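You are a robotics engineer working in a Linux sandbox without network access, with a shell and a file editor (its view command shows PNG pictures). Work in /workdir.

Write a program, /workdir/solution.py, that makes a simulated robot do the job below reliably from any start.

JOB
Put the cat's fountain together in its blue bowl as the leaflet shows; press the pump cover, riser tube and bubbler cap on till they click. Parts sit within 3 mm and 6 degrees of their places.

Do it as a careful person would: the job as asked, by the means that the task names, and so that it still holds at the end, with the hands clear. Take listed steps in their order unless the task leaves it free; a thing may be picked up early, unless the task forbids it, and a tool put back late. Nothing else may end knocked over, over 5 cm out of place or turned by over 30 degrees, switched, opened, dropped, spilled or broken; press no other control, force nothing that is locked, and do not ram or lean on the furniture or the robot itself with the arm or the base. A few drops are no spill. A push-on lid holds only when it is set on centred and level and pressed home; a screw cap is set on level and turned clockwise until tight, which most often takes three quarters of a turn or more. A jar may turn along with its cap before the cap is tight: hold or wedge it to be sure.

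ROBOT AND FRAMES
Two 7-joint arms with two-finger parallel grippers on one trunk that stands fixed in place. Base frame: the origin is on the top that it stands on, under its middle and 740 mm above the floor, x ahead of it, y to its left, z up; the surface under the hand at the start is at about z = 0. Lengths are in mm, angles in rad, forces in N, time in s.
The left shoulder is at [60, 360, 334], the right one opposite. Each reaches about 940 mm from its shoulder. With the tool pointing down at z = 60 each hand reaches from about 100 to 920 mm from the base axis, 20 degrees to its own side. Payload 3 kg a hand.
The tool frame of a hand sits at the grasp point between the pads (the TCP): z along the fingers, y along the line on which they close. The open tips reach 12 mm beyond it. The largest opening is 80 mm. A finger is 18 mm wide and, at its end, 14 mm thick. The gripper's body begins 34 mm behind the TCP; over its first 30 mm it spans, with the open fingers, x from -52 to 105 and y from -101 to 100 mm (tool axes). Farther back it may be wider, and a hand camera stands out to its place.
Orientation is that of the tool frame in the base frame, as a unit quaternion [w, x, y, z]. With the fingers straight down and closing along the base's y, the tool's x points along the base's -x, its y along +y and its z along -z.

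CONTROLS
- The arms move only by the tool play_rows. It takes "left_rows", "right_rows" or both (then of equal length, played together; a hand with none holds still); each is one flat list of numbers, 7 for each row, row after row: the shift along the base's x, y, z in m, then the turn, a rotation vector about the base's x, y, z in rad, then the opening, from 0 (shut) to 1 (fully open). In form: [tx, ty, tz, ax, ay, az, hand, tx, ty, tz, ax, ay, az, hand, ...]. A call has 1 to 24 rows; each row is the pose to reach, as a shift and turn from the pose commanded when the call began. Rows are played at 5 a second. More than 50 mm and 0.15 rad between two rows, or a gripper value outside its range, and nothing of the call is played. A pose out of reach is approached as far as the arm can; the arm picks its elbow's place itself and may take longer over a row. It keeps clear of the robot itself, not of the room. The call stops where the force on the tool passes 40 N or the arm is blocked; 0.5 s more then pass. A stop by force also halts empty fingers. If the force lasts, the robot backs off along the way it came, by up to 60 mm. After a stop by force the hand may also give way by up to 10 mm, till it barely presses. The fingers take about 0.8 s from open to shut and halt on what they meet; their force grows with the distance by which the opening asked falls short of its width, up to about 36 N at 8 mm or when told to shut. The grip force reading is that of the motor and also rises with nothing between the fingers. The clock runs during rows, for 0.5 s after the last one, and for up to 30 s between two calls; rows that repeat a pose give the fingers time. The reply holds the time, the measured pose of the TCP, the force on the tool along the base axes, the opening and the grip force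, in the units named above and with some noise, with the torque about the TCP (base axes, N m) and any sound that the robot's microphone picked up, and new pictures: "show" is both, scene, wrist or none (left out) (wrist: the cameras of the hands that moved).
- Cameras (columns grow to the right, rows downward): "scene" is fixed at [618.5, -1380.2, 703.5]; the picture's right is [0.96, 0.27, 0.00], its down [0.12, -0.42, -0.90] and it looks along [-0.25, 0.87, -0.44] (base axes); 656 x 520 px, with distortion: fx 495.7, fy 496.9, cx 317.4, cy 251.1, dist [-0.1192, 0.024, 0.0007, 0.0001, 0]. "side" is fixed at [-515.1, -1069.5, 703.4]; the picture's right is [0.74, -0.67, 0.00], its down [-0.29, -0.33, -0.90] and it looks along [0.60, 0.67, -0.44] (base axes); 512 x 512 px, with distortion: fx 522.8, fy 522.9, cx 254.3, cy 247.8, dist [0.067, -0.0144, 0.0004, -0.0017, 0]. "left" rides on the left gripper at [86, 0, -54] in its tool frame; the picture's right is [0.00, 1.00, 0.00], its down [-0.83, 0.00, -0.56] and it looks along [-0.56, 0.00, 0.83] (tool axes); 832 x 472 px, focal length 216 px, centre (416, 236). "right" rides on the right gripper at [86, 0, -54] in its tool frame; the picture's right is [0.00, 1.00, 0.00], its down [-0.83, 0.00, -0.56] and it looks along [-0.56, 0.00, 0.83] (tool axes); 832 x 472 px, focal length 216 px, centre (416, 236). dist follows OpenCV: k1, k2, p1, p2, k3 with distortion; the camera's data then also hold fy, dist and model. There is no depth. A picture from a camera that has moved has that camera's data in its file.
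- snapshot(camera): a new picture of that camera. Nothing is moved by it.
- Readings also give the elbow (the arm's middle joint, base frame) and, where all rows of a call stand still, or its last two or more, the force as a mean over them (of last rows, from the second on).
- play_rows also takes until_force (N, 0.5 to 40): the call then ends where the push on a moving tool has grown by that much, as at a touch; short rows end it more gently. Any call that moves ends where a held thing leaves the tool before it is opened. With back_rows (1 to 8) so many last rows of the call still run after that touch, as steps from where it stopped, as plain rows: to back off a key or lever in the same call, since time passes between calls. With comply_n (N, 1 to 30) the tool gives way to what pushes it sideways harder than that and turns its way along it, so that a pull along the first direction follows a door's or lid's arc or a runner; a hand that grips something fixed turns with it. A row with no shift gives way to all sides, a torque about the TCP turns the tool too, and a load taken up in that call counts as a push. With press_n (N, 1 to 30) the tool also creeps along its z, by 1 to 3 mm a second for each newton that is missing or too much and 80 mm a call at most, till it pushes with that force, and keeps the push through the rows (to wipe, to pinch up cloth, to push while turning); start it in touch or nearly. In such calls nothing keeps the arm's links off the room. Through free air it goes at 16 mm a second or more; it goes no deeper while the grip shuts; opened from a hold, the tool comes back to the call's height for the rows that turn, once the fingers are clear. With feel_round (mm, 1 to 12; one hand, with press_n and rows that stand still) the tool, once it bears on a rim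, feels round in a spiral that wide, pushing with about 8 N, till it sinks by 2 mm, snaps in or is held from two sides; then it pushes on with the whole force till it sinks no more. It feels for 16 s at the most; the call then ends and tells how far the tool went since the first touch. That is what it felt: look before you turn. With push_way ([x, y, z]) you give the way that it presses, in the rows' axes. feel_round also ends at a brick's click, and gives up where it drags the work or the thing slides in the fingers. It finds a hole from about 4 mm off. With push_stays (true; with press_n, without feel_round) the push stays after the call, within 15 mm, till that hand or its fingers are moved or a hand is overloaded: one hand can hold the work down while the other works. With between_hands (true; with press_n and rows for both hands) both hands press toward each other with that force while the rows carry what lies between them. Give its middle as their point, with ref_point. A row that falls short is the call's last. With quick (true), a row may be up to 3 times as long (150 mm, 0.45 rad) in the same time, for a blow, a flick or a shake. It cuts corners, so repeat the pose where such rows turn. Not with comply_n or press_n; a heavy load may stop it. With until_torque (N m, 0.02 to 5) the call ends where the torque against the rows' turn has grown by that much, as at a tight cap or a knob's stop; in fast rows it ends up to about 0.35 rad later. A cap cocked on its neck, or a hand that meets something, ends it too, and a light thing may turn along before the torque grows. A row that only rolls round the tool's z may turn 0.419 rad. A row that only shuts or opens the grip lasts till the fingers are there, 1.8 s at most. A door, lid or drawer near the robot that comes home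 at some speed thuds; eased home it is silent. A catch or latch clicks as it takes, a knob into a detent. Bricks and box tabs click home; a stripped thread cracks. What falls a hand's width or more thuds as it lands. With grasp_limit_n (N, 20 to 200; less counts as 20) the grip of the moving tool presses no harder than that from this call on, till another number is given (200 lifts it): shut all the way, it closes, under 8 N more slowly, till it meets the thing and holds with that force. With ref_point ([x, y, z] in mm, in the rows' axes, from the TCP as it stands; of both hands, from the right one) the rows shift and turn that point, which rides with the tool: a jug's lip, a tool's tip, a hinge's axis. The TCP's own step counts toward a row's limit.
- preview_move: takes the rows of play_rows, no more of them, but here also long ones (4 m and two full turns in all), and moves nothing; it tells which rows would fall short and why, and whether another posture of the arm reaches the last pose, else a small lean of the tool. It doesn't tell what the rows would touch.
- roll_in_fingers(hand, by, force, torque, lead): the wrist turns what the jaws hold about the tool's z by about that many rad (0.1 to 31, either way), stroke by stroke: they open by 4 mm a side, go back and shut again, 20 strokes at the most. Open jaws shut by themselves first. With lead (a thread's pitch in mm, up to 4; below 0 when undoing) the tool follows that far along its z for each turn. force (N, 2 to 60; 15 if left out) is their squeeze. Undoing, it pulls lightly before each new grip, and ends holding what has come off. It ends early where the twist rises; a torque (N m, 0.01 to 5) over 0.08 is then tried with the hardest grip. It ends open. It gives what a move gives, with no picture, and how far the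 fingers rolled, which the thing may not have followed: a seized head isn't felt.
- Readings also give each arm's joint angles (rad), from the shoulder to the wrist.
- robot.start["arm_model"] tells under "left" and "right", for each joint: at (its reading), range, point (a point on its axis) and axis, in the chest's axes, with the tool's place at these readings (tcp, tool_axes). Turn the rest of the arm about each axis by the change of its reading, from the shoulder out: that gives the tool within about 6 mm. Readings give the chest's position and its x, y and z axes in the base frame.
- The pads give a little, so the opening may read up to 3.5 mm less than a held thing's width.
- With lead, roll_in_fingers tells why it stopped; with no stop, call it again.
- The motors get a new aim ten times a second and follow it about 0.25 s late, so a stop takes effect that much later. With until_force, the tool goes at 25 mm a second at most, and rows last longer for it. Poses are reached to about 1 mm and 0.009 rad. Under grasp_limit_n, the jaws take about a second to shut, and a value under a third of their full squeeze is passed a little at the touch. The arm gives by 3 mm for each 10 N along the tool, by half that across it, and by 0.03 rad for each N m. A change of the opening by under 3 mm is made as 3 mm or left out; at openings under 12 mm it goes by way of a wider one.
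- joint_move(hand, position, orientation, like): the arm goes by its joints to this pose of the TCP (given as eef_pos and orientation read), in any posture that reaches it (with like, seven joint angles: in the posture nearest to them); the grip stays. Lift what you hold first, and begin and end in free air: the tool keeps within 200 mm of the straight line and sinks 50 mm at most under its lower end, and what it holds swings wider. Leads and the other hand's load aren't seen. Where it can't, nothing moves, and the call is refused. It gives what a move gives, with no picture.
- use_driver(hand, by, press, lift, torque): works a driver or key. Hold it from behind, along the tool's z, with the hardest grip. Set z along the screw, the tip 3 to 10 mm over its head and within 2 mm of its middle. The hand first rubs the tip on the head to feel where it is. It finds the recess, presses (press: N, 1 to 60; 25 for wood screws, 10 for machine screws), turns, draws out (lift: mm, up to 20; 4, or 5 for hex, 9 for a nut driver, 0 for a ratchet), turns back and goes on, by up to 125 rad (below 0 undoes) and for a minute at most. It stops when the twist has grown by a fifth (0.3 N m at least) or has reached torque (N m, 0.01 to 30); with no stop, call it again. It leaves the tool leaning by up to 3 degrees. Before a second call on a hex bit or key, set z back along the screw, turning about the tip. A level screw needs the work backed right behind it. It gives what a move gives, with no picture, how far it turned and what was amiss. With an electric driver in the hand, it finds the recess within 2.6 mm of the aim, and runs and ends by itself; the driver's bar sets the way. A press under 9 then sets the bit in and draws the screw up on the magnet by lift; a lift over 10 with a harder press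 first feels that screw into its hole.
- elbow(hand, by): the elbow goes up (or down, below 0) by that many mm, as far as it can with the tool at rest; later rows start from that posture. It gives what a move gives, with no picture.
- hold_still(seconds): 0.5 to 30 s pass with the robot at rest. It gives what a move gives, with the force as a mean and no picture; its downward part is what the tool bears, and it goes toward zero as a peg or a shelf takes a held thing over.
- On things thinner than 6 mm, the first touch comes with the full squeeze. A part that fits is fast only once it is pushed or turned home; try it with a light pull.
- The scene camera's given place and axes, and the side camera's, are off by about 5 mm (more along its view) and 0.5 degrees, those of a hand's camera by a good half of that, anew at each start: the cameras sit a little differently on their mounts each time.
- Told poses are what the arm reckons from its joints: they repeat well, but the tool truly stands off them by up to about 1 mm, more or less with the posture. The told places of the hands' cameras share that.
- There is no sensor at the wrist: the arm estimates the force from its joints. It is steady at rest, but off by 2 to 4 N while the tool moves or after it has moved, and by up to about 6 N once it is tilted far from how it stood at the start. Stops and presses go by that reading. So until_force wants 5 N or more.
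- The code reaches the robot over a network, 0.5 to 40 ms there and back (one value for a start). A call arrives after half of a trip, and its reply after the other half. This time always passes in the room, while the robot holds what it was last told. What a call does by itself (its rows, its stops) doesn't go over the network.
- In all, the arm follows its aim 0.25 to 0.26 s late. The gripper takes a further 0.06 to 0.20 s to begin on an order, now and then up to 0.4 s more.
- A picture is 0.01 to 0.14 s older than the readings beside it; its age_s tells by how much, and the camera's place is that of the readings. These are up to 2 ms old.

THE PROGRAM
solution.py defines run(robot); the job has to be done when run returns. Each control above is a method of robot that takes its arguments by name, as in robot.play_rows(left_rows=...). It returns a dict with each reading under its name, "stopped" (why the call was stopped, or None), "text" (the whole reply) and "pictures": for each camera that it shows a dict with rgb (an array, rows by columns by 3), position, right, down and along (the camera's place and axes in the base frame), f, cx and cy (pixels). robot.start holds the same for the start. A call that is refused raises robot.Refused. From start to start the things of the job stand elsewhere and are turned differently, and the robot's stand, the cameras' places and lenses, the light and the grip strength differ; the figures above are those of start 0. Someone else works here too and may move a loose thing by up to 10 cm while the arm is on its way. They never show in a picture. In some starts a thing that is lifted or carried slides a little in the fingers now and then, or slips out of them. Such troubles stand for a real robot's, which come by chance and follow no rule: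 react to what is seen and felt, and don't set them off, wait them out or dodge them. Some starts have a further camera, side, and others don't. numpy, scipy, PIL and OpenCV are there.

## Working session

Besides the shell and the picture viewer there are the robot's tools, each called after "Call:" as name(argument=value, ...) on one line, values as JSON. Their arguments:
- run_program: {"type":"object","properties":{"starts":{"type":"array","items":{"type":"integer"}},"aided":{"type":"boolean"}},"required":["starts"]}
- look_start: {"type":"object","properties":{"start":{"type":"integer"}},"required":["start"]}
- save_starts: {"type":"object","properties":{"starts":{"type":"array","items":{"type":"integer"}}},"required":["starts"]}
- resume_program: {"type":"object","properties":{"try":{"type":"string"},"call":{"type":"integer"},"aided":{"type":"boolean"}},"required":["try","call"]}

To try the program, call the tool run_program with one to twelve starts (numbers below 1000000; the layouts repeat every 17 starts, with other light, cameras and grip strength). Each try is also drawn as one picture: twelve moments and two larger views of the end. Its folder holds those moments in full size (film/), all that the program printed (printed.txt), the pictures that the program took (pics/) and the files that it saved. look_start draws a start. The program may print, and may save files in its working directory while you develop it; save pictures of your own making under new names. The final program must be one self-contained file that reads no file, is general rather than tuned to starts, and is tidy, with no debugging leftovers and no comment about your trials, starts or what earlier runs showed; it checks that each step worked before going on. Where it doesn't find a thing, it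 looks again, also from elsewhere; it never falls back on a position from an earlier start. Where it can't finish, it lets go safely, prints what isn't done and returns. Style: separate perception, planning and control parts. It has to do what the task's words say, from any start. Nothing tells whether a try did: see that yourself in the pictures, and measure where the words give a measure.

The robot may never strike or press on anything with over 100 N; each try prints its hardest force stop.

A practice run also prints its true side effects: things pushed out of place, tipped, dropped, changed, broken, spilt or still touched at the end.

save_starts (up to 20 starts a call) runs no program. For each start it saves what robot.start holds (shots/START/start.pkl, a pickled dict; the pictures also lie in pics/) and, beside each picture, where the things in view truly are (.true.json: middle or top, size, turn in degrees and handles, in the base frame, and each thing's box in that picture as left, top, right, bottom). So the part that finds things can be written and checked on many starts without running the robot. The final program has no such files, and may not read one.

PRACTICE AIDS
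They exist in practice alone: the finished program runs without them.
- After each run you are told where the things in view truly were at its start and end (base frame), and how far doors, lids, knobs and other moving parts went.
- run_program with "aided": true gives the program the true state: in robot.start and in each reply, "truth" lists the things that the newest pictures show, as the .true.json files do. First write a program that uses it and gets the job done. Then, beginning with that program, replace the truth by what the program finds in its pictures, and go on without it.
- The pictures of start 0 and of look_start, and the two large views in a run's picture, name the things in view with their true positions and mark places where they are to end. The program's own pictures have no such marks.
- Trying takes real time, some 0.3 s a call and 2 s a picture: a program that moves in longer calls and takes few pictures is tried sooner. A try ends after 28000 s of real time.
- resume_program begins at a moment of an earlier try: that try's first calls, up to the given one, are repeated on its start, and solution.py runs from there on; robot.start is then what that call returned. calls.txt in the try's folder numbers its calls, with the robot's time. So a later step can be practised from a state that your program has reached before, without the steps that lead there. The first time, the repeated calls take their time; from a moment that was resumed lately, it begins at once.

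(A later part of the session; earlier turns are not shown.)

```bash
cd /workdir && cat src/c3_survey.py src/d1_plan.py
```

```text
def agreed(fits, within=5):
    """Of the fits to single pictures, the best pair that tells the same place, as one thing."""
    def backing(fit):
        return max((other.support for other in fits
                    if other is not fit and np.linalg.norm(other.middle - fit.middle) < within), default=0.0)

    best = max(fits, key=lambda fit: fit.support + 0.9 * backing(fit))
    return replace(best, support=(best.support + backing(best)) / 2)


def lacking(kinds, things):
    return list((Counter(kinds) - Counter(thing.kind for thing in things)).elements())


class Survey:
    """Finds things on the table in several pictures from above."""
    STEP = 5.0
    FOUND = 0.5
    SURE = 0.7

    def __init__(self, views, foot):
        self.views = views
        eyes = np.array([view.camera.at[:2] for view in views])
        ticks = [np.arange(low, high, self.STEP) for low, high in zip(eyes.min(0) - 240, eyes.max(0) + 260)]
        self.places = np.stack(np.meshgrid(*ticks, [0.0], indexing="ij"), -1)[:, :, 0]
        self.seen = [view.in_sight(self.places.reshape(-1, 3)).reshape(self.places.shape[:2]) for view in views]
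        self.ground = [np.maximum(view.likeness(WOOD), view.likeness(BLUE)) for view in views]
        self.bare = self._map([view.likeness(WOOD) for view in views]) > 0.3
        paper = ~self.bare & (self._map([view.likeness(WHITE) for view in views]) > 0.3)
        paper &= self.places[..., 0] > foot[0] + 200
        long_edge = minimum_filter(paper, (1, int(230 / self.STEP)), mode="constant")
        self.leaflet_x = self.places[long_edge, 0].min(initial=ticks[0][-1]) - self.STEP
        self.room = np.minimum(apart(self.places, foot) - 65, self.leaflet_x - self.places[..., 0])

    def _map(self, images):
        """For each place on the table, the highest value in the pictures that show it."""
        values = [view.read(image, view.project(self.places)) for view, image in zip(self.views, images)]
        return np.multiply(values, self.seen).max(axis=0)

    def unexplained(self, known):
        """The places where the table is not seen bare, though no known thing hides it."""
        places = self.places[~self.bare]
        for thing in known:
            places = places[apart(places, thing.middle) > thing.kind.shape.radius + thing.kind.shape.height / 2]
        return places

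    def _nearest_views(self, place, known):
        """The three nearest views, those with a free line of sight first."""
        solids = [(other.kind.shape.body, other.pose) for other in known]
        return sorted(self.views, key=lambda view: np.linalg.norm(view.camera.at - place)
                      - 400 * view.in_sight(place + circle(15, 8), solids).mean())[:3]

    def check(self, guess, known, span=3.0):
        """What the nearest pictures make of a thing that is thought to be near a place."""
        return agreed([sight([view], guess, (span, span, 0), (2, 2, 0, 0, 0), known, True)
                       for view in self._nearest_views(guess.pose.at, known)])

    def _peaks(self, kind, known, places, scores):
        """The free places that score highest in the three best views: (score, place), the best first."""
        radius = kind.shape.radius
        scores = np.sort(np.multiply(scores, self.seen), axis=0)
        scores = gaussian_filter(scores[-3:].mean(axis=0), radius / 4 / self.STEP) * (self.room > radius - 5)
        for other in known:
            scores *= apart(places, other.middle) > other.kind.shape.radius + radius - 12
        peaks = (scores == maximum_filter(scores, int(3 + radius / 4))) & (scores > 0.2 * scores.max())
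        return sorted(zip(scores[peaks], places[peaks]), key=lambda peak: -peak[0])[:14]

    def _upright_peaks(self, kind, known):
        """Places that have a kind's colour, with wood or bowl round it."""
        inside = np.vstack([circle(radius - 2.5, share * top, 6) for radius, top in kind.bulk for share in (0.2, 0.8)])
        outside = circle(kind.shape.radius + 14, 0)
        return self._peaks(kind, known, self.places, [
            view.mean_round(view.likeness(kind.colour), self.places, inside)
            * (0.25 + view.mean_round(ground, self.places, outside)) for view, ground in zip(self.views, self.ground)])

    def traces(self, kind, known, earlier_views):
        """Places on the table or on something wide that have a kind's colour, above all if it is new there."""
        places, core = self.places.copy(), min(kind.shape.radius, kind.shape.height / 2)
        for other in known:
            if other.kind.wide:
                on_it = apart(places, other.middle) < other.kind.shape.radius - 5
                places[on_it, 2] = np.maximum(places[on_it, 2], other.pose.at[2] + 5)
        inside = np.vstack([circle(0.6 * kind.size, core, 6), circle(0.3 * kind.size, 1.4 * core, 3)])
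        images = [np.sqrt(view.likeness(kind.colour)) * (0.05 + view.novelty(earlier_views)) * (1 - ground)
                  for view, ground in zip(self.views, self.ground)]
        scores = [view.mean_round(image, places, inside) for view, image in zip(self.views, images)]
        small = [other for other in known if not other.kind.wide]
        return [place for _, place in self._peaks(kind, small, places, scores)]

    def find_bowl(self):
        """The bowl or None, as well as a camera that is not yet calibrated tells."""
        for _, place in self._upright_peaks(BOWL, [])[:3]:
            seen = agreed([sight([view], Thing(BOWL, upright(place)), (24, 24, 9), (3, 3, 3, 2, 2))
                           for view in self._nearest_views(place, [])], 14)
            if seen.support > SEEN:
                return Thing(BOWL, upright(seen.pose.at * (1, 1, 0)), seen.support)
        return None

    def _candidates(self, kind, known, wanted):
        """Upright things of a kind that the pictures bear out, each with its merit."""
        found = []
        for score, place in self._upright_peaks(kind, known):
            thing = self.check(Thing(kind, upright(place)), known, 9 + kind.shape.radius / 3)
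            if GLIMPSED < thing.support < self.SURE:
                thing = max(thing, self.check(thing, known), key=lambda fit: fit.support)
            if thing.support > self.FOUND:
                found.append((thing.support + 0.5 * min(score, 0.5), thing))
            if sum(other.support > self.SURE for _, other in found) >= wanted:
                break
        return found

    def inventory(self, kinds, expected, fitted, unsure=None):
        """The loose things of these kinds: those that are still where expected, and upright ones found anew.

        The unsure kind may have fallen, and is not looked for on the table, as these pictures could mistake its way up.
        """
        found = [thing for thing in expected if self.check(thing, fitted).support > self.FOUND]
        missing = lacking(kinds, found)
        found += self.find([kind for kind in missing if kind not in (IMPELLER, unsure)], fitted + found)
        if IMPELLER in missing:
            in_stands = [self.check(Thing(IMPELLER, thing.pose.carrying(IN_STAND)), fitted + [thing], 0)
                         for thing in found if thing.kind is STAND]
            found += [thing for thing in in_stands if thing.support > self.FOUND]
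        return found

    def find(self, kinds, known):
        """As many as can be found of the listed kinds of thing, the large ones first."""
        found, missing = [], list(kinds)
        for wide in (True, False):
            group = [kind for kind in dict.fromkeys(kinds) if kind.wide == wide]
            offers = [offer for kind in group for offer in self._candidates(kind, known + found, kinds.count(kind))]
            for _, thing in sorted(offers, key=lambda offer: -offer[0]):
                if thing.kind in missing and not any(thing.overlaps(other) for other in found):
                    found.append(thing)
                    missing.remove(thing.kind)
        return found


# ======================================================================================
# Planning
# ======================================================================================

class Kinematics:
    """Closed-form kinematics of one arm; its posture is left free by sampling the last joint."""
    UPPER_ARM = np.array([82.5, 0.0, 316.0])
    FOREARM = np.array([-82.5, 0.0, 384.0])
    WRIST_TO_TCP = np.array([-88.0, 0.0, 207.0])

    def __init__(self, model, chest):
        self.shoulder = np.add(model["point"][0], chest)
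        self.low, self.high = np.array(model["range"]).T
        self.signs = np.ones(7)
        self.signs[::2] = np.sign(model["axis"][0][2])

    def links(self, joints):
        """Axes and origin of the seven links, for an array of postures."""
        angles = np.asarray(joints, float) * self.signs
        axes = [turn_about(2, angles[..., 0])]
        for k in range(1, 7):
            axes.append(axes[-1] @ turn_about(1 if k % 2 else 2, angles[..., k]))
        elbow = self.shoulder + axes[2] @ self.UPPER_ARM
        wrist = elbow + axes[3] @ self.FOREARM
        shoulder = np.broadcast_to(self.shoulder, elbow.shape)
        tcp = wrist + axes[5] @ self.WRIST_TO_TCP
        return list(zip(axes, [shoulder, shoulder, elbow, elbow, wrist, wrist, tcp]))

    def tool(self, joints):
        axes, at = self.links(joints)[-1]
        return Pose(at, axes)

    def room_in_joints(self, joints):
        return np.minimum(joints - self.low, self.high - joints).min(axis=-1)

    def postures(self, pose, samples=160):
        """Postures within the joint ranges that bring the tool to a pose."""
        q7 = np.linspace(self.low[6], self.high[6], samples) * self.signs[6]
        wrist_axes = pose.axes @ turn_about(2, -q7)
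        to_shoulder = self.shoulder - pose.at + wrist_axes @ self.WRIST_TO_TCP
        seen = np.einsum("nji,nj->ni", wrist_axes, to_shoulder)
        upper, fore = np.linalg.norm(self.UPPER_ARM), np.linalg.norm(self.FOREARM)
        kink = np.arctan2(*self.UPPER_ARM[::2]) - np.arctan2(*self.FOREARM[::2])
        found = []
        with np.errstate(invalid="ignore"):
            q4 = kink + np.arccos(((seen ** 2).sum(1) - upper ** 2 - fore ** 2) / (2 * upper * fore))
            wanted = -(turn_about(1, -q4) @ self.UPPER_ARM + self.FOREARM)
            spread = np.arccos(wanted[:, 2] / np.hypot(seen[:, 0], seen[:, 2]))
            for wrist_side in (1, -1):
                q6 = np.arctan2(-seen[:, 0], seen[:, 2]) + wrist_side * spread
                q6 = (q6 + np.pi / 2) % (2 * np.pi) - np.pi / 2
                bent = np.einsum("nij,nj->ni", turn_about(1, q6), seen)
                q5 = np.angle(np.exp(1j * (np.arctan2(wanted[:, 1], wanted[:, 0])
                                           - np.arctan2(bent[:, 1], bent[:, 0]))))
                arm = wrist_axes @ turn_about(1, -q6) @ turn_about(2, -q5) @ turn_about(1, -q4)
                for side in (1, -1):
                    q1 = np.arctan2(side * arm[:, 1, 2], side * arm[:, 0, 2])
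                    q2 = side * np.arccos(arm[:, 2, 2])
                    q3 = np.arctan2(side * arm[:, 2, 1], -side * arm[:, 2, 0])
                    found.append(np.c_[q1, q2, q3, q4, q5, q6, q7] * self.signs)
        found = np.vstack(found)
        return found[self.room_in_joints(found) > 0]


PALM_EDGES = np.vstack([np.linspace((x, -102, -36), (x, 102, -36), 48) for x in (-19, 19)])
HAND_POINTS = np.vstack([
    box_edges((-19, -102, -115), (19, 102, -36), 14),
    PALM_EDGES,
    *(np.linspace((x, 0, -36), (x, 0, -115), 18) for x in (-19, 19)),
    box_edges((-53, -16, -85), (-28, 16, -46), 7),
    box_edges((-13, -13, -13), (13, 13, 13), 7) @ turn_about(1, 0.593) + (93, 0, -66),
    np.linspace((30, 0, -90), (78, 0, -66), 12),
])
FINGER_POINTS = np.vstack([box_edges(low, high, 8) for low, high in FINGER_BOXES])

# Balls that cover the arm: link, centre in the link's frame, radius.
ARM_BALLS = np.array([
    (0, 0, 0, -160, 62), (0, 0, -10, -110, 62), (0, 0, -45, -60, 60), (0, 0, -72, 0, 64),
    (1, 0, 72, 0, 64), (1, 0, 45, 60, 60), (1, 0, 10, 110, 60), (1, 0, 0, 170, 60),
    (2, -82, 0, -100, 56), (2, -55, 30, -50, 56), (2, 0, 55, 0, 58),
    (3, 0, -55, 0, 58), (3, -55, -30, 55, 56), (3, -82, 0, 100, 56),
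    (4, 0, 0, -230, 57), (4, 0, 30, -190, 46), (4, 0, 75, -130, 36), (4, 0, 85, -70, 38),
    (4, 0, 80, 0, 54), (4, 0, 35, 0, 54),
    (5, 0, -5, 0, 54), (5, -45, 0, 0, 54), (5, -88, 0, -30, 52), (5, -88, 0, 20, 50),
    (6, 0, 0, -140, 50), (6, 0, -70, -132, 28)], float)


def hand_points(opening):
    """Points on the gripper, in the tool frame."""
    finger = FINGER_POINTS + (0, opening / 2, 0)
    return np.vstack([HAND_POINTS, finger, finger * (1, -1, 1)])


def arm_balls(kinematics, joints):
    """The centres of the balls, for an array of postures."""
    return np.concatenate([ARM_BALLS[ARM_BALLS[:, 0] == link, 1:4] @ axes.swapaxes(-1, -2) + at[..., None, :]
                           for link, (axes, at) in enumerate(kinematics.links(joints))], axis=-2)


def gap_between(centres, radii, other_centres, other_radii):
    """For each posture, the smallest gap between two sets of balls."""
    spans = np.linalg.norm(centres[:, :, None] - other_centres[..., None, :, :], axis=-1)
    return (spans - other_radii - np.reshape(radii, (-1, 1))).min(axis=(1, 2))


def solid(x, y, radius, top, bottom=-100.0):
    """An upright cylinder, as a row of the obstacle table."""
    return x, y, -1000.0, radius, bottom, top


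def gap_to_rings(points, rings):
    """Distance from each point to the nearest upright ring (x, y, inner, outer, bottom, top)."""
    xs, ys, zs = np.ascontiguousarray(np.moveaxis(points, -1, 0), np.float32)
    nearest = np.full(xs.shape, np.inf, np.float32)
    for x, y, inner, outer, bottom, top in np.asarray(rings, np.float32):
        out = np.sqrt((xs - x) ** 2 + (ys - y) ** 2)
        across, upward = np.maximum(inner - out, out - outer), np.maximum(bottom - zs, zs - top)
        outside = np.sqrt(np.maximum(across, 0) ** 2 + np.maximum(upward, 0) ** 2)
        nearest = np.minimum(nearest, outside + np.minimum(np.maximum(across, upward), 0))
    return nearest


@dataclass
class Surroundings:
    """What an arm must keep clear of, and the shape that it has meanwhile."""
    rings: list
    leaflet_x: float
    other_arm: np.ndarray
    hand: np.ndarray
    travel_gap: float = 25.0
    floor: float = 0.0


class Planner:
    """Postures and collision-free ways for one arm."""
    FINGER_MARGIN = 1.9
    LEAFLET_HEIGHT = 270.0
    LEAFLET_NORMAL = np.array([-0.87, 0.0, 0.49])
    MAST = [solid(0, 0, 60, 130), solid(-40, 0, 50, 400), solid(-100, 0, 50, 950)]

    def __init__(self, kinematics):
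        self.kinematics = kinematics
        x, y, _ = kinematics.shoulder
        self.foot_centre = np.array([x + 5.5, y + 6.2, 0])
        self.foot = [solid(*self.foot_centre[:2], 96.5, 161, 32), solid(x, y, 80, 40), solid(x - 60, y, 100, 100)]
        self.random = np.random.default_rng(0)
        self.refused = []

    def _gap_to_room(self, points, around):
        leaflet = np.maximum((points - (around.leaflet_x, 0, 0)) @ self.LEAFLET_NORMAL,
                             points[..., 2] - self.LEAFLET_HEIGHT)
        return np.minimum(gap_to_rings(points, around.rings + self.MAST), leaflet)

    def hand_gaps(self, poses, around):
        """For each tool pose, the hand's gap to the room and to the arm's foot.

        The palm is too long to sink into any ring, so for it they count as filled.
        """
        points, palms = (np.stack([pose.to_outer(part) for pose in poses]) for part in (around.hand, PALM_EDGES))
        filled = [solid(x, y, outer, top) for x, y, _, outer, _, top in around.rings] + self.MAST
        room = np.hstack([self._gap_to_room(points, around), points[..., 2] - around.floor, gap_to_rings(palms, filled)])
        foot = gap_to_rings(points, self.foot) - self.FINGER_MARGIN * (around.hand[:, 2] > -30)
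        return room.min(1), foot.min(1)

    @staticmethod
    def _shoulder_gaps(balls):
        """For each posture, the gap that the wrist leaves to the shoulder, beyond what the robot insists on."""
        link, radii = ARM_BALLS[:, 0], ARM_BALLS[:, 4] + np.where(ARM_BALLS[:, 0] == 4, 20, 10)
        return gap_between(balls[:, link >= 4], radii[link >= 4], balls[:, link <= 1], ARM_BALLS[link <= 1, 4])

    def arm_gaps(self, joints, around):
        """For each posture, the gaps of the links to all else, and of the hand to the upper arm."""
        balls, radii = arm_balls(self.kinematics, joints), ARM_BALLS[:, 4]
        outer, root = ARM_BALLS[:, 0] >= 2, ARM_BALLS[:, 0] <= 1
        axes, at = self.kinematics.links(joints)[-1]
        hand = around.hand[::4] @ axes.transpose(0, 2, 1) + at[:, None]
        return np.column_stack([
            (self._gap_to_room(balls[:, outer], around) - radii[outer]).min(1),
            (balls[:, outer, 2] - around.floor - radii[outer]).min(1),
            (gap_to_rings(balls[:, outer], self.foot) - radii[outer]).min(1),
            self._shoulder_gaps(balls),
            gap_between(hand, 10, balls[:, root], radii[root]),
            gap_between(balls[:, outer], radii[outer], around.other_arm, 110.0),
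            *(200 * (np.abs(joints - refused)[:, 1:6].max(1) - 0.15) for refused in self.refused)])

    def gaps(self, joints, around):
        """For each posture, the gaps of the hand and of the links, each kind in its own column."""
        axes, at = self.kinematics.links(joints)[-1]
        points = around.hand @ axes.transpose(0, 2, 1) + at[:, None]
        return np.column_stack([self._gap_to_room(points, around).min(1), points[..., 2].min(1) - around.floor,
                                gap_to_rings(points, self.foot).min(1), self.arm_gaps(joints, around)])

    def posture_for(self, poses, around, near):
        """The best posture at the first pose from which the arm can follow the others.

        Returns its merit and its joints, or None.
        """
        chain = [self.kinematics.postures(poses[0])]
        steady = np.ones(len(chain[0]), bool)
        for pose in poses[1:]:
            options = self.kinematics.postures(pose)
            if not len(options) or not len(chain[0]):
                return None
            change = np.linalg.norm(chain[-1][:, None] - options, axis=-1)
            steady &= change.min(1) < 0.8
            chain.append(options[change.argmin(1)])
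        chain = np.stack(chain, 1)[steady]
        room = self.kinematics.room_in_joints(chain).min(1)
        merit = (100 * np.minimum(room, 0.25) - 10 * np.abs(chain[:, 0, 1])
                 - np.linalg.norm((chain[:, 0] - near) * (4, 4, 4, 4, 5, 4, 1), axis=1))
        free = self._shoulder_gaps(arm_balls(self.kinematics, chain.reshape(-1, 7))).reshape(chain.shape[:2]) > 0
        best = [k for k in np.argsort(-merit) if room[k] > 0.02 and free[k].all()][:60:2]
        if not best:
            return None
        gaps = self.arm_gaps(chain[best].reshape(-1, 7), around).reshape(len(best), -1).min(1)
        merit = np.where(gaps > 0, merit[best] + 0.7 * np.minimum(gaps, 30), -np.inf)
        k = merit.argmax()
        return (merit[k], chain[best[k], 0]) if gaps[k] > 0 else None

    def best_path(self, paths, around, near, least_gap=1.5):
        """Among several paths of the tool, the best that is clear: (its index, the first posture)."""
        if not paths:
            return None
        found = []
        last_room, last_foot = self.hand_gaps([path[-1] for path in paths], around)
        for index, path in enumerate(paths):
            if last_room[index] < least_gap or last_foot[index] < 0.5:
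                continue
            room, foot = (gaps.min() for gaps in self.hand_gaps(path, around))
            choice = room >= least_gap and foot >= 0.5 and self.posture_for(path[:-1:4] + path[-1:], around, near)
            if choice:
                found.append((choice[0] + 1.5 * min(room, 15) + min(foot, 10), index, choice[1]))
        return max(found)[1:] if found else None

    def route(self, start, goal, around, level=False):
        """Postures to pass on a clear way between two postures, or None.

        Near an end that is tight, the way may be as tight.  With level, the tool keeps its lean
        and stays low, so that what it holds remains upright.
        """
        nodes = np.array([start, goal])
        ends = [self.kinematics.tool(joints) for joints in nodes]
        end_gaps = self.gaps(nodes, around)
        tight_ends = np.minimum(end_gaps, np.maximum(end_gaps.min(1, keepdims=True), 5))
        ceiling = max(pose.at[2] for pose in ends) + 80

        def clear(way):
            axes, at = self.kinematics.links(way)[-1]
            if level and (at[:, 2].max() > ceiling or (axes[:, 2] @ ends[0].axes[2]).min() < 0.9):
                return False
            leeway = 40 * np.abs(way[:, None] - nodes[:2]).max(-1, keepdims=True) + tight_ends - 2
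            return (self.gaps(way, around) >= np.minimum(leeway.min(1), around.travel_gap)).all()

        verdicts = {}
        for _ in range(5):
            way = self._shortest_way(nodes, clear, verdicts)
            if way:
                return way
            more = [self._level_posture(start, goal, *ends) if level else self._any_posture(start, goal)
                    for _ in range(40)]
            nodes = np.vstack([nodes, *(joints for joints in more if joints is not None and clear(joints[None]))])
        return None

    def _any_posture(self, start, goal):
        joints = start + self.random.random() * (goal - start)
        joints += self.random.normal(size=7) * self.random.uniform(0.1, 0.7)
        return np.clip(joints, self.kinematics.low + 0.08, self.kinematics.high - 0.08)

    def _level_posture(self, start, goal, first, last):
        share = np.clip(self.random.uniform(-0.2, 1.2), 0, 1)
        between = start + share * (goal - start)
        at = first.at + share * (last.at - first.at)
        at[:2] += self.random.normal(size=2) * self.random.uniform(0, 70)
        at[2] = self.random.uniform(at[2], max(first.at[2], last.at[2]) + 45)
        turn = heading_of(self.kinematics.tool(between).axes) - heading_of(first.axes) + 0.3 * self.random.normal()
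        options = self.kinematics.postures(Pose(at, turn_about(2, turn) @ first.axes), 60)
        options = options[self.kinematics.room_in_joints(options) > 0.04]
        return options[np.linalg.norm(options - between, axis=1).argmin()] if len(options) else None

    def _shortest_way(self, nodes, clear, verdicts):
        """The shortest clear way from the first node to the second; steps are checked only as needed."""
        tools = self.kinematics.links(nodes)[-1][1]
        lengths = (0.3 + np.linalg.norm((nodes[:, None] - nodes) * (1, 1, 1, 1, 1, 1, 0.3), axis=-1) ** 1.3
                   + np.linalg.norm(tools[:, None] - tools, axis=-1) / 200)
        for _ in range(200):
            for step in (step for step, good in verdicts.items() if not good):
                lengths[step] = lengths[step[::-1]] = np.inf
            before, way = dijkstra(lengths, indices=1, return_predecessors=True)[1], [0]
            if before[0] < 0:
                return None
            while way[-1] != 1:
                way.append(before[way[-1]])
            for step in zip(way, way[1:]):
                if step not in verdicts:
                    a, b = nodes[list(step)]
                    verdicts[step] = all(clear(np.linspace(a, b, count))
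                                         for count in (5, int(np.abs(a - b).max() / 0.03) + 2))
                if not verdicts[step]:
                    break
            else:
                return list(nodes[way[1:]])
        return None
```

```bash
cd /workdir && cat src/d2_handling.py src/e_control.py
```

```text
def rings_of(thing):
    """Upright rings and cylinders that cover a thing."""
    kind, (x, y, z) = thing.kind, thing.pose.at
    if kind is BOWL:
        return [(x, y, 86.8, 92, -100, 60), (x, y, 77.8, 92, -100, 36), solid(x, y, 80, 6), solid(x, y, 19.5, 12)]
    if thing.tilt < 0.2:
        return [solid(x, y, radius, z + top) for radius, top in kind.bulk]
    radius, length = kind.shape.radius, kind.shape.height
    stations = thing.pose.to_outer(np.linspace(0, length, int(length / radius) + 2)[:, None] * UP)
    return [solid(x, y, radius, z + radius * np.sin(thing.tilt)) for x, y, z in stations]


@dataclass
class Table:
    """What stands where: the bowl with what is fitted in it, and the loose things."""
    leaflet_x: float = 500.0
    fitted: list = field(default_factory=list)
    loose: list = field(default_factory=list)
    unexplained: np.ndarray = field(default_factory=lambda: np.zeros((0, 3)))

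    def things(self, without=None):
        return [thing for thing in self.fitted + self.loose if thing is not without]

    def find(self, kind):
        return next((thing for thing in self.things() if thing.kind is kind), None)

    def is_bare(self, place, radius):
        return np.count_nonzero(apart(self.unexplained, place) < radius) < 4 + radius / 6

    def in_bowl(self, place):
        return apart(place, self.find(BOWL).middle) < BOWL.shape.radius

    def update(self, thing, seen):
        for things in (self.fitted, self.loose):
            things[:] = [seen if other is thing else other for other in things]

    def move_bowl(self, place):
        """Note a new place of the bowl; what is fitted in it goes along."""
        shift = (place - self.find(BOWL).pose.at) * (1, 1, 0)
        self.fitted = [thing.shifted(shift) for thing in self.fitted]

    def seat_of(self, part):
        """Where a part belongs; the holder's wells go to the left and right, as in the leaflet."""
        guide, bowl = self.find(part.guide).pose, self.find(BOWL).pose
        places = [bowl.at + side * guide.axes @ WELL_AT.at for side in (1, -1)] if part is CARTRIDGE else [guide.at]
        place = next(place for place in places
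                     if not any(other.kind is part and apart(place, other.middle) < 20 for other in self.fitted))
        return upright((*place[:2], part.seat), np.pi / 2)


@dataclass
class Station:
    """Where a part is taken or set down.

    way lists shifts from the frame, along which the hand comes in; joints is its posture at the first of them.
    """
    frame: Pose
    way: list
    joints: np.ndarray


@dataclass
class Transfer:
    """One grip on a part, from one station to another."""
    grip: Pose
    take: Station
    put: Station


class Handling:
    """Chooses viewpoints, grips and stations."""
    TURNS = np.radians(np.arange(0, 360, 15))
    SIDE_HOLDS = [(0.65, 2), (0.65, 6), (0.35, 6), (0.65, 9), (0.1, 9)]
    HIGHEST_THING = RISER.shape.height

    def __init__(self, planner, table, other_arm):
        self.planner, self.table, self.other_arm = planner, table, other_arm

    def around(self, opening, without=None, held=None):
        """The surroundings of the open hand, or of the hand with a thing that is given in the tool frame."""
        hand = hand_points(opening)
        if held:
            skin = np.vstack([circle(radius, z, 16) for radius, top in held.kind.bulk for z in (0, top)])
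            hand = np.vstack([hand, held.pose.to_outer(skin)])
        rings = [ring for thing in self.table.things(without) for ring in rings_of(thing)]
        return Surroundings(rings, self.table.leaflet_x, self.other_arm, hand)

    def aloft(self):
        """The surroundings of an open hand that keeps above whatever may stand on the table."""
        return replace(self.around(FULL_OPENING), floor=self.HIGHEST_THING, travel_gap=12.0)

    def posture(self, poses, near):
        """The best posture for any of these poses above the table, or None."""
        best = self.planner.best_path([[pose] for pose in poses], self.aloft(), near)

    def shows(self, tool, target, thing):
        """Whether nothing but a thing itself stands between the camera and a point of it."""
        rings = self.around(FULL_OPENING, thing).rings + self.planner.foot[1:]
        ray = np.linspace(tool.to_outer(CAMERA_AT), target, 40)
        return gap_to_rings(ray[np.linalg.norm(ray - target, axis=1) > 24], rings).min() > 6

    @staticmethod
    def aimed_at(target, distance, headings, leans):
        """Poses of the tool in which the camera looks at a point from a distance."""
        turns = [tool_axes(heading, np.radians(lean)) for heading in headings for lean in leans]
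        return [Pose(target - axes @ (CAMERA_AT + distance * CAMERA_ALONG), axes) for axes in turns]

    def viewpoint(self, thing, near, earlier=()):
        """A posture in which the camera has a close and new view of a thing, a free one if possible; or None."""
        poses = [pose for pose in self.aimed_at(thing.middle, 155 + thing.kind.size, self.TURNS, (-44, -34, -24, -14, 0))
                 if all(np.linalg.norm(pose.to_outer(CAMERA_AT) - view.camera.at) > 90 for view in earlier)]
        free = [pose for pose in poses if self.shows(pose, thing.middle, thing)]
        joints = self.posture(free, near)
        return self.posture(poses, near) if joints is None else joints

    def _station(self, choices, grip, around, near, least_gap=1.5):
        """The best among several (frame, way) choices, or None."""
        paths = []
        for frame, way in choices:
            corners = [frame.shifted(step).carrying(grip) for step in (*way, 0 * UP)]
            paths.append(corners[:1] + [pose for a, b in zip(corners, corners[1:]) for pose in a.line_to(b, 7)])
        best = self.planner.best_path(paths, around, near, least_gap)
        return best and Station(*choices[best[0]], best[1])

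    def _above(self, part, place):
        """The rise that takes the fingers off a part at a place, and the part off what it is sunk in or threaded on."""
        tops = [other.pose.at[2] + other.kind.shape.height for other in self.table.fitted
                if apart(other.middle, place) < (BOWL.shape.radius if other.kind is BOWL else 20)]
        return max(max(tops, default=0) + 9 - place[2], part.rise) * UP

    def _take(self, thing, pose, turns, grip, near):
        """The hand arrives where the camera sees the part."""
        part, above = thing.kind, self._above(thing.kind, pose.at)
        frames = [pose.carrying(upright((0, 0, 0), turn)) for turn in turns]
        choices = [(frame, [above, 12 * UP]) for frame in frames if self.table.in_bowl(pose.at)
                   or self.shows(frame.shifted(above).carrying(grip), pose.to_outer(part.tips * UP), thing)]
        return self._station(choices, grip, self.around(part.opening, thing), near)

    def _put(self, thing, seat, turns, grip, near):
        """A wide part arrives to one side of its seat, so that the camera can see past it."""
        part, above = thing.kind, self._above(thing.kind, seat.at)
        frames = [seat.carrying(upright((0, 0, 0), turn)) for turn in turns]
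        if part.wide:
            choices = [(frame, [above + side * frame.axes[:, 1], above]) for frame in frames for side in (110, -110)]
        else:
            choices = [(frame, [above]) for frame in frames]
        return self._station(choices, grip, self.around(part.width + 8, thing), near)

    def is_clear(self, thing, frame, grip):
        """Whether the open hand has room to grip a thing in this frame."""
        poses = [frame.shifted(z * UP).carrying(grip) for z in (0, thing.kind.rise)]
        room, foot = self.planner.hand_gaps(poses, self.around(thing.kind.opening, thing))
        return room.min() > 1 and foot.min() > 0.5

    def fitting(self, thing, near):
        """A transfer of an upright part to its seat, or None."""
        part, seat = thing.kind, self.table.seat_of(thing.kind)
        inward = self.table.find(BOWL).pose.at - seat.at
        for grip in map(part.grip, part.leans):
            turns = list(np.arctan2(inward[1], inward[0]) - yaw_of(seat) + np.radians([0, 10, -10, 20, -20])
                         if part is CARTRIDGE else self.TURNS)
            while put := self._put(thing, seat, turns, grip, near):
                turn = yaw_of(put.frame) - yaw_of(seat)
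                if take := self._take(thing, thing.pose, [turn, turn + np.pi] if part is HOLDER else self.TURNS,
                                      grip, put.joints):
                    return Transfer(grip, take, put)
                turns = [other for other in turns if part is HOLDER and np.cos(other - turn) < 0.999]
        return None

    def _handy_spots(self, thing, near):
        """Free spots on the table, the nearest first, from which a part can be taken with its own grip."""
        part = thing.kind
        rings = self.around(FULL_OPENING, thing).rings + self.planner.foot[1:]
        for reach in (25, 45, 70, 100, 130, 160, 200, 240, 280):
            for spot in thing.middle * (1, 1, 0) + circle(reach, 0, 16):
                if (gap_to_rings(spot[None] + 3 * UP, rings) > part.size + 15
                        and self.table.is_bare(spot, part.size + 15)
                        and all(self._take(thing, upright(spot + shift), self.TURNS, part.grip(part.leans[0]), near)
                                for shift in (0, *circle(8, 0, 4)))):
                    yield spot

    def _stand(self, thing, grip, near):
        """A station at which a part that is held with this grip can be stood on the table, or None."""
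        around = self.around(thing.kind.opening, thing)
        stations = (self._station([(upright(spot, turn), [50 * UP]) for turn in self.TURNS], grip, around, near)
                    for spot in islice(self._handy_spots(thing, near), 20))
        return next(filter(None, stations), None)

    def _slight_take(self, thing, near):
        """A grip and a station for lifting a part out of a tight place, or None.

        The way out draws back as it rises, which unfolds the arm.
        """
        part, around = thing.kind, self.around(thing.kind.opening, thing)
        inward = thing.pose.to_inner(self.planner.foot_centre)
        frames = [thing.pose.carrying(upright((0, 0, 0), np.arctan2(inward[1], inward[0]) + turn)) for turn in self.TURNS]
        for grip in (part.slight_grip(lean, reach) for reach in (14, 10, 6.5) for lean in (-45, -55, -35, -62, 20)):
            backs = [-unit(frame.carrying(grip).axes[:, 2] * (1, 1, 0)) for frame in frames]
            choices = [(frame, [65 * UP + 20 * back, 25 * UP + 4 * back]) for frame, back in zip(frames, backs)]
            if station := self._station(choices, grip, around, near, least_gap=3.0):
                return grip, station
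        return None

    def staging(self, thing, near):
        """A transfer to a handy spot for a part that cannot be taken as it must be held, or None."""
        if thing.fallen:
            return self._righting(thing, near)
        if not (found := self._slight_take(thing, near)):
            return None
        grip, take = found
        put = self._stand(thing, grip, take.joints)
        return put and Transfer(grip, take, put)

    def _tippings(self, thing, pose, near, tip=True):
        """Ways to take a fallen part at a pose: a grip, a station, and the tilt at which to set it down.

        With tip, the wrist stands a lying part up, or lays an upturned one on its side, and gravity may do the rest.
        """
        part, lying, around = thing.kind, Thing(thing.kind, pose), self.around(thing.kind.opening, thing)
        headings = self.TURNS if np.sin(lying.tilt) < 0.2 else [np.arctan2(*pose.axes[1::-1, 2])]
        tilts = (np.pi / 2 * (lying.tilt > 2) + np.array([0, 0.1, 0.2, 0.3])[:1 if part is RISER else 4]
                 if tip else [lying.tilt])
        leans = sorted(np.radians(np.arange(-60, 46, 5)), key=abs)
        for tilt, hold, lean, side in product(tilts, self.SIDE_HOLDS, leans, (1, -1)):
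            grip = part.side_grip(lean + side * lying.tilt, *hold)
            landing = part.resting(0 * UP, 0.0, side * tilt).carrying(grip)
            if landing.axes[2, 2] > -0.5 or landing.to_outer(around.hand)[:, 2].min() < 2.5:
                continue
            frames = [part.resting(lying.spot, heading + np.pi * (side < 0), side * lying.tilt) for heading in headings]
            way = [(75 if self.table.in_bowl(pose.at) else 50) * UP]
            if station := self._station([(frame, way) for frame in frames], grip, around, near):
                yield grip, station, side * tilt

    def _righting(self, thing, near):
        """A transfer that stands a fallen part up, or else leaves it lying better for that; or None."""
        part, around = thing.kind, self.around(thing.kind.opening, thing)
        for tip in (True, False):
            ways = list(islice(self._tippings(thing, thing.pose, near, tip), 3))
            spots = islice(self._handy_spots(thing, near), 0, 24 if ways else 0, 2)
            for spot, (grip, take, tilt) in ((spot, way) for spot in spots for way in ways):
                choices = [(part.resting(spot, turn, tilt), [50 * UP]) for turn in self.TURNS]
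                while put := self._station(choices, grip, around, take.joints):
                    if abs(tilt) < 0.5 or any(self._tippings(thing, put.frame, put.joints)):
                        return Transfer(grip, take, put)
                    choices = [choice for choice in choices if choice[0] is not put.frame]
        return None

    def sliding(self, shift, near):
        """A station at which the hand, holding the bowl's rim, has slid it by a shift; or None.

        It holds the bowl at the front or else at the back if it can, so that the bowl does not swing round.
        """
        bowl = self.table.find(BOWL)
        rings = [ring for thing in self.table.loose for ring in rings_of(thing)] + self.planner.foot[1:]
        track = np.linspace(bowl.pose.at, bowl.pose.at + shift, 8) + 2 * UP
        gaps = np.minimum(gap_to_rings(track, rings), self.table.leaflet_x - track[:, 0]) - BOWL.shape.radius
        if gaps.min() < min(gaps[0] - 1, 6) or not self.table.is_bare(track[-1], BOWL.shape.radius):
            return None
        ahead, around = np.arctan2(shift[1], shift[0]) - np.pi / 2, self.around(RIM_OPENING, bowl)
        stations = (self._station([(upright(track[-1] * (1, 1, 0), ahead + turn), [30 * UP - shift, -shift])
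                                   for turn in turns], RIM_GRIP, around, near, least_gap=3.0)
                    for turns in (self.TURNS[[0, 1, -1]], self.TURNS[[11, 12, 13]], self.TURNS))
        return next(filter(None, stations), None)

    def making_room(self, thing, near):
        """The least shift of the bowl after which a part beside it can be lifted out, or None."""
        bowl = self.table.find(BOWL).pose.at
        if self.table.in_bowl(thing.middle):
            return None
        for distance in (45, 70, 95):
            shifts = sorted(circle(distance, 0, 24), key=lambda shift: -apart(bowl + shift, thing.middle))[:10]
            free = (shift for shift in shifts if self.sliding(shift, near))
            for shift in islice(free, 2):
                table = replace(self.table)
                table.move_bowl(bowl + shift)
                after = Handling(self.planner, table, self.other_arm)
                if (any(after._tippings(thing, thing.pose, near, tip=False)) if thing.fallen
                        else after._slight_take(thing, near)):
                    return shift
        return None


# ======================================================================================
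# Control
# ======================================================================================

class Blocked(Exception):
    """The robot will not go to a posture."""

    def __init__(self, joints):
        super().__init__()
        self.joints = joints


def clicked(reply):
    return bool(re.search(r"heard:.*(snap|click)", reply["text"]))


class Arm:
    """Moves one arm and keeps its latest readings."""
    MOST_ROWS = 24

    def __init__(self, robot, side, readings):
        self.robot, self.side, self.readings = robot, side, readings
        self.kinematics = Kinematics(robot.start["arm_model"][side], robot.start["chest position"])
        self.opening = self.width

    def _reading(self, name):
        return np.array(self.readings[f"{self.side}_{name}"], float)

    @property
    def joints(self):
        return self._reading("joint angles")

    @property
    def width(self):
        return float(self._reading("grip_width"))

    @property
    def grips(self):
        """Whether the fingers press on something between them."""
        return self.width > 2 and self._reading("gripper_force") > 0.35

    @property
    def balls(self):
        return arm_balls(self.kinematics, self.joints)

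    @property
    def pose(self):
        turn = Rotation.from_quat(np.roll(self._reading("orientation"), -1))
        return Pose(self._reading("eef_pos"), turn.as_matrix())

    def _rows(self, poses):
        here, grip = self.pose, float(np.clip(self.opening / FULL_OPENING, 0, 1))
        rows = [np.r_[shift / 1000, turn, grip] for shift, turn in map(here.step_to, poses)]
        return {f"{self.side}_rows": np.concatenate(rows).tolist()}

    def _note(self, reply):
        self.readings.update(reply)
        return reply

    def _false_alarm(self, reply):
        """Whether a move was stopped for a lost load that is still in the fingers, as a soft one may be."""
        return "held thing left" in (reply["stopped"] or "") and self.grips

    def play(self, poses, **options):
        """Lead the tool through poses, one row each."""
        return self._note(self.robot.play_rows(**self._rows(poses), **options))

    def follow(self, corners, spacing=15.0, **options):
        """Lead the tool straight from one pose to the next, until something stops it."""
        poses = [pose for a, b in zip([self.pose, *corners], corners) for pose in a.line_to(b, spacing)]
        while True:
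            rows, poses = poses[:self.MOST_ROWS], poses[self.MOST_ROWS:]
            reply = self.play(rows, **options)
            if self._false_alarm(reply):
                poses = rows[np.argmin([np.linalg.norm(row.at - self.pose.at) for row in rows]):][1:] + poses
            elif reply["stopped"]:
                return reply
            if not poses:
                return reply

    def press_till_click(self):
        """Push down ever harder; whether a click was heard."""
        return any(clicked(self.play([self.pose] * 8, press_n=force, push_way=[0, 0, -1])) for force in (17, 23, 30))

    def move_joints(self, joints):
        """Go straight in joint space, in pieces short enough to keep the way known and to be accepted."""
        start = self.joints
        goals = list(np.linspace(joints, start, int(np.abs(joints - start)[:6].max() / 1.0) + 1, endpoint=False))
        while goals:
            pose = self.kinematics.tool(goals[-1])
            turn = np.roll(Rotation.from_matrix(pose.axes).as_quat(), 1)
            try:
                reply = self._note(self.robot.joint_move(
                    hand=self.side, position=pose.at.tolist(), orientation=turn.tolist(), like=goals[-1].tolist()))
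            except self.robot.Refused as refusal:
                if np.abs(goals[-1] - start).max() < 0.15:
                    raise Blocked(goals[-1]) from refusal
                goals.append((goals[-1] + start) / 2)
                continue
            if self._false_alarm(reply):
                continue
            if reply["stopped"]:
                raise Trouble(f"the {self.side} arm was stopped on its way: {reply['stopped']}")
            start = goals.pop()

    def set_opening(self, opening, **options):
        self.opening = opening
        return self.play([self.pose], **options)

    def grasp(self, opening):
        """Close the fingers; where a soft thing lets them overshoot, they stay there."""
        self.set_opening(opening, grasp_limit_n=40)
        self.opening = min(opening, self.width)

    def snapshot(self):
        return self.robot.snapshot(camera=self.side)["pictures"][self.side]
```

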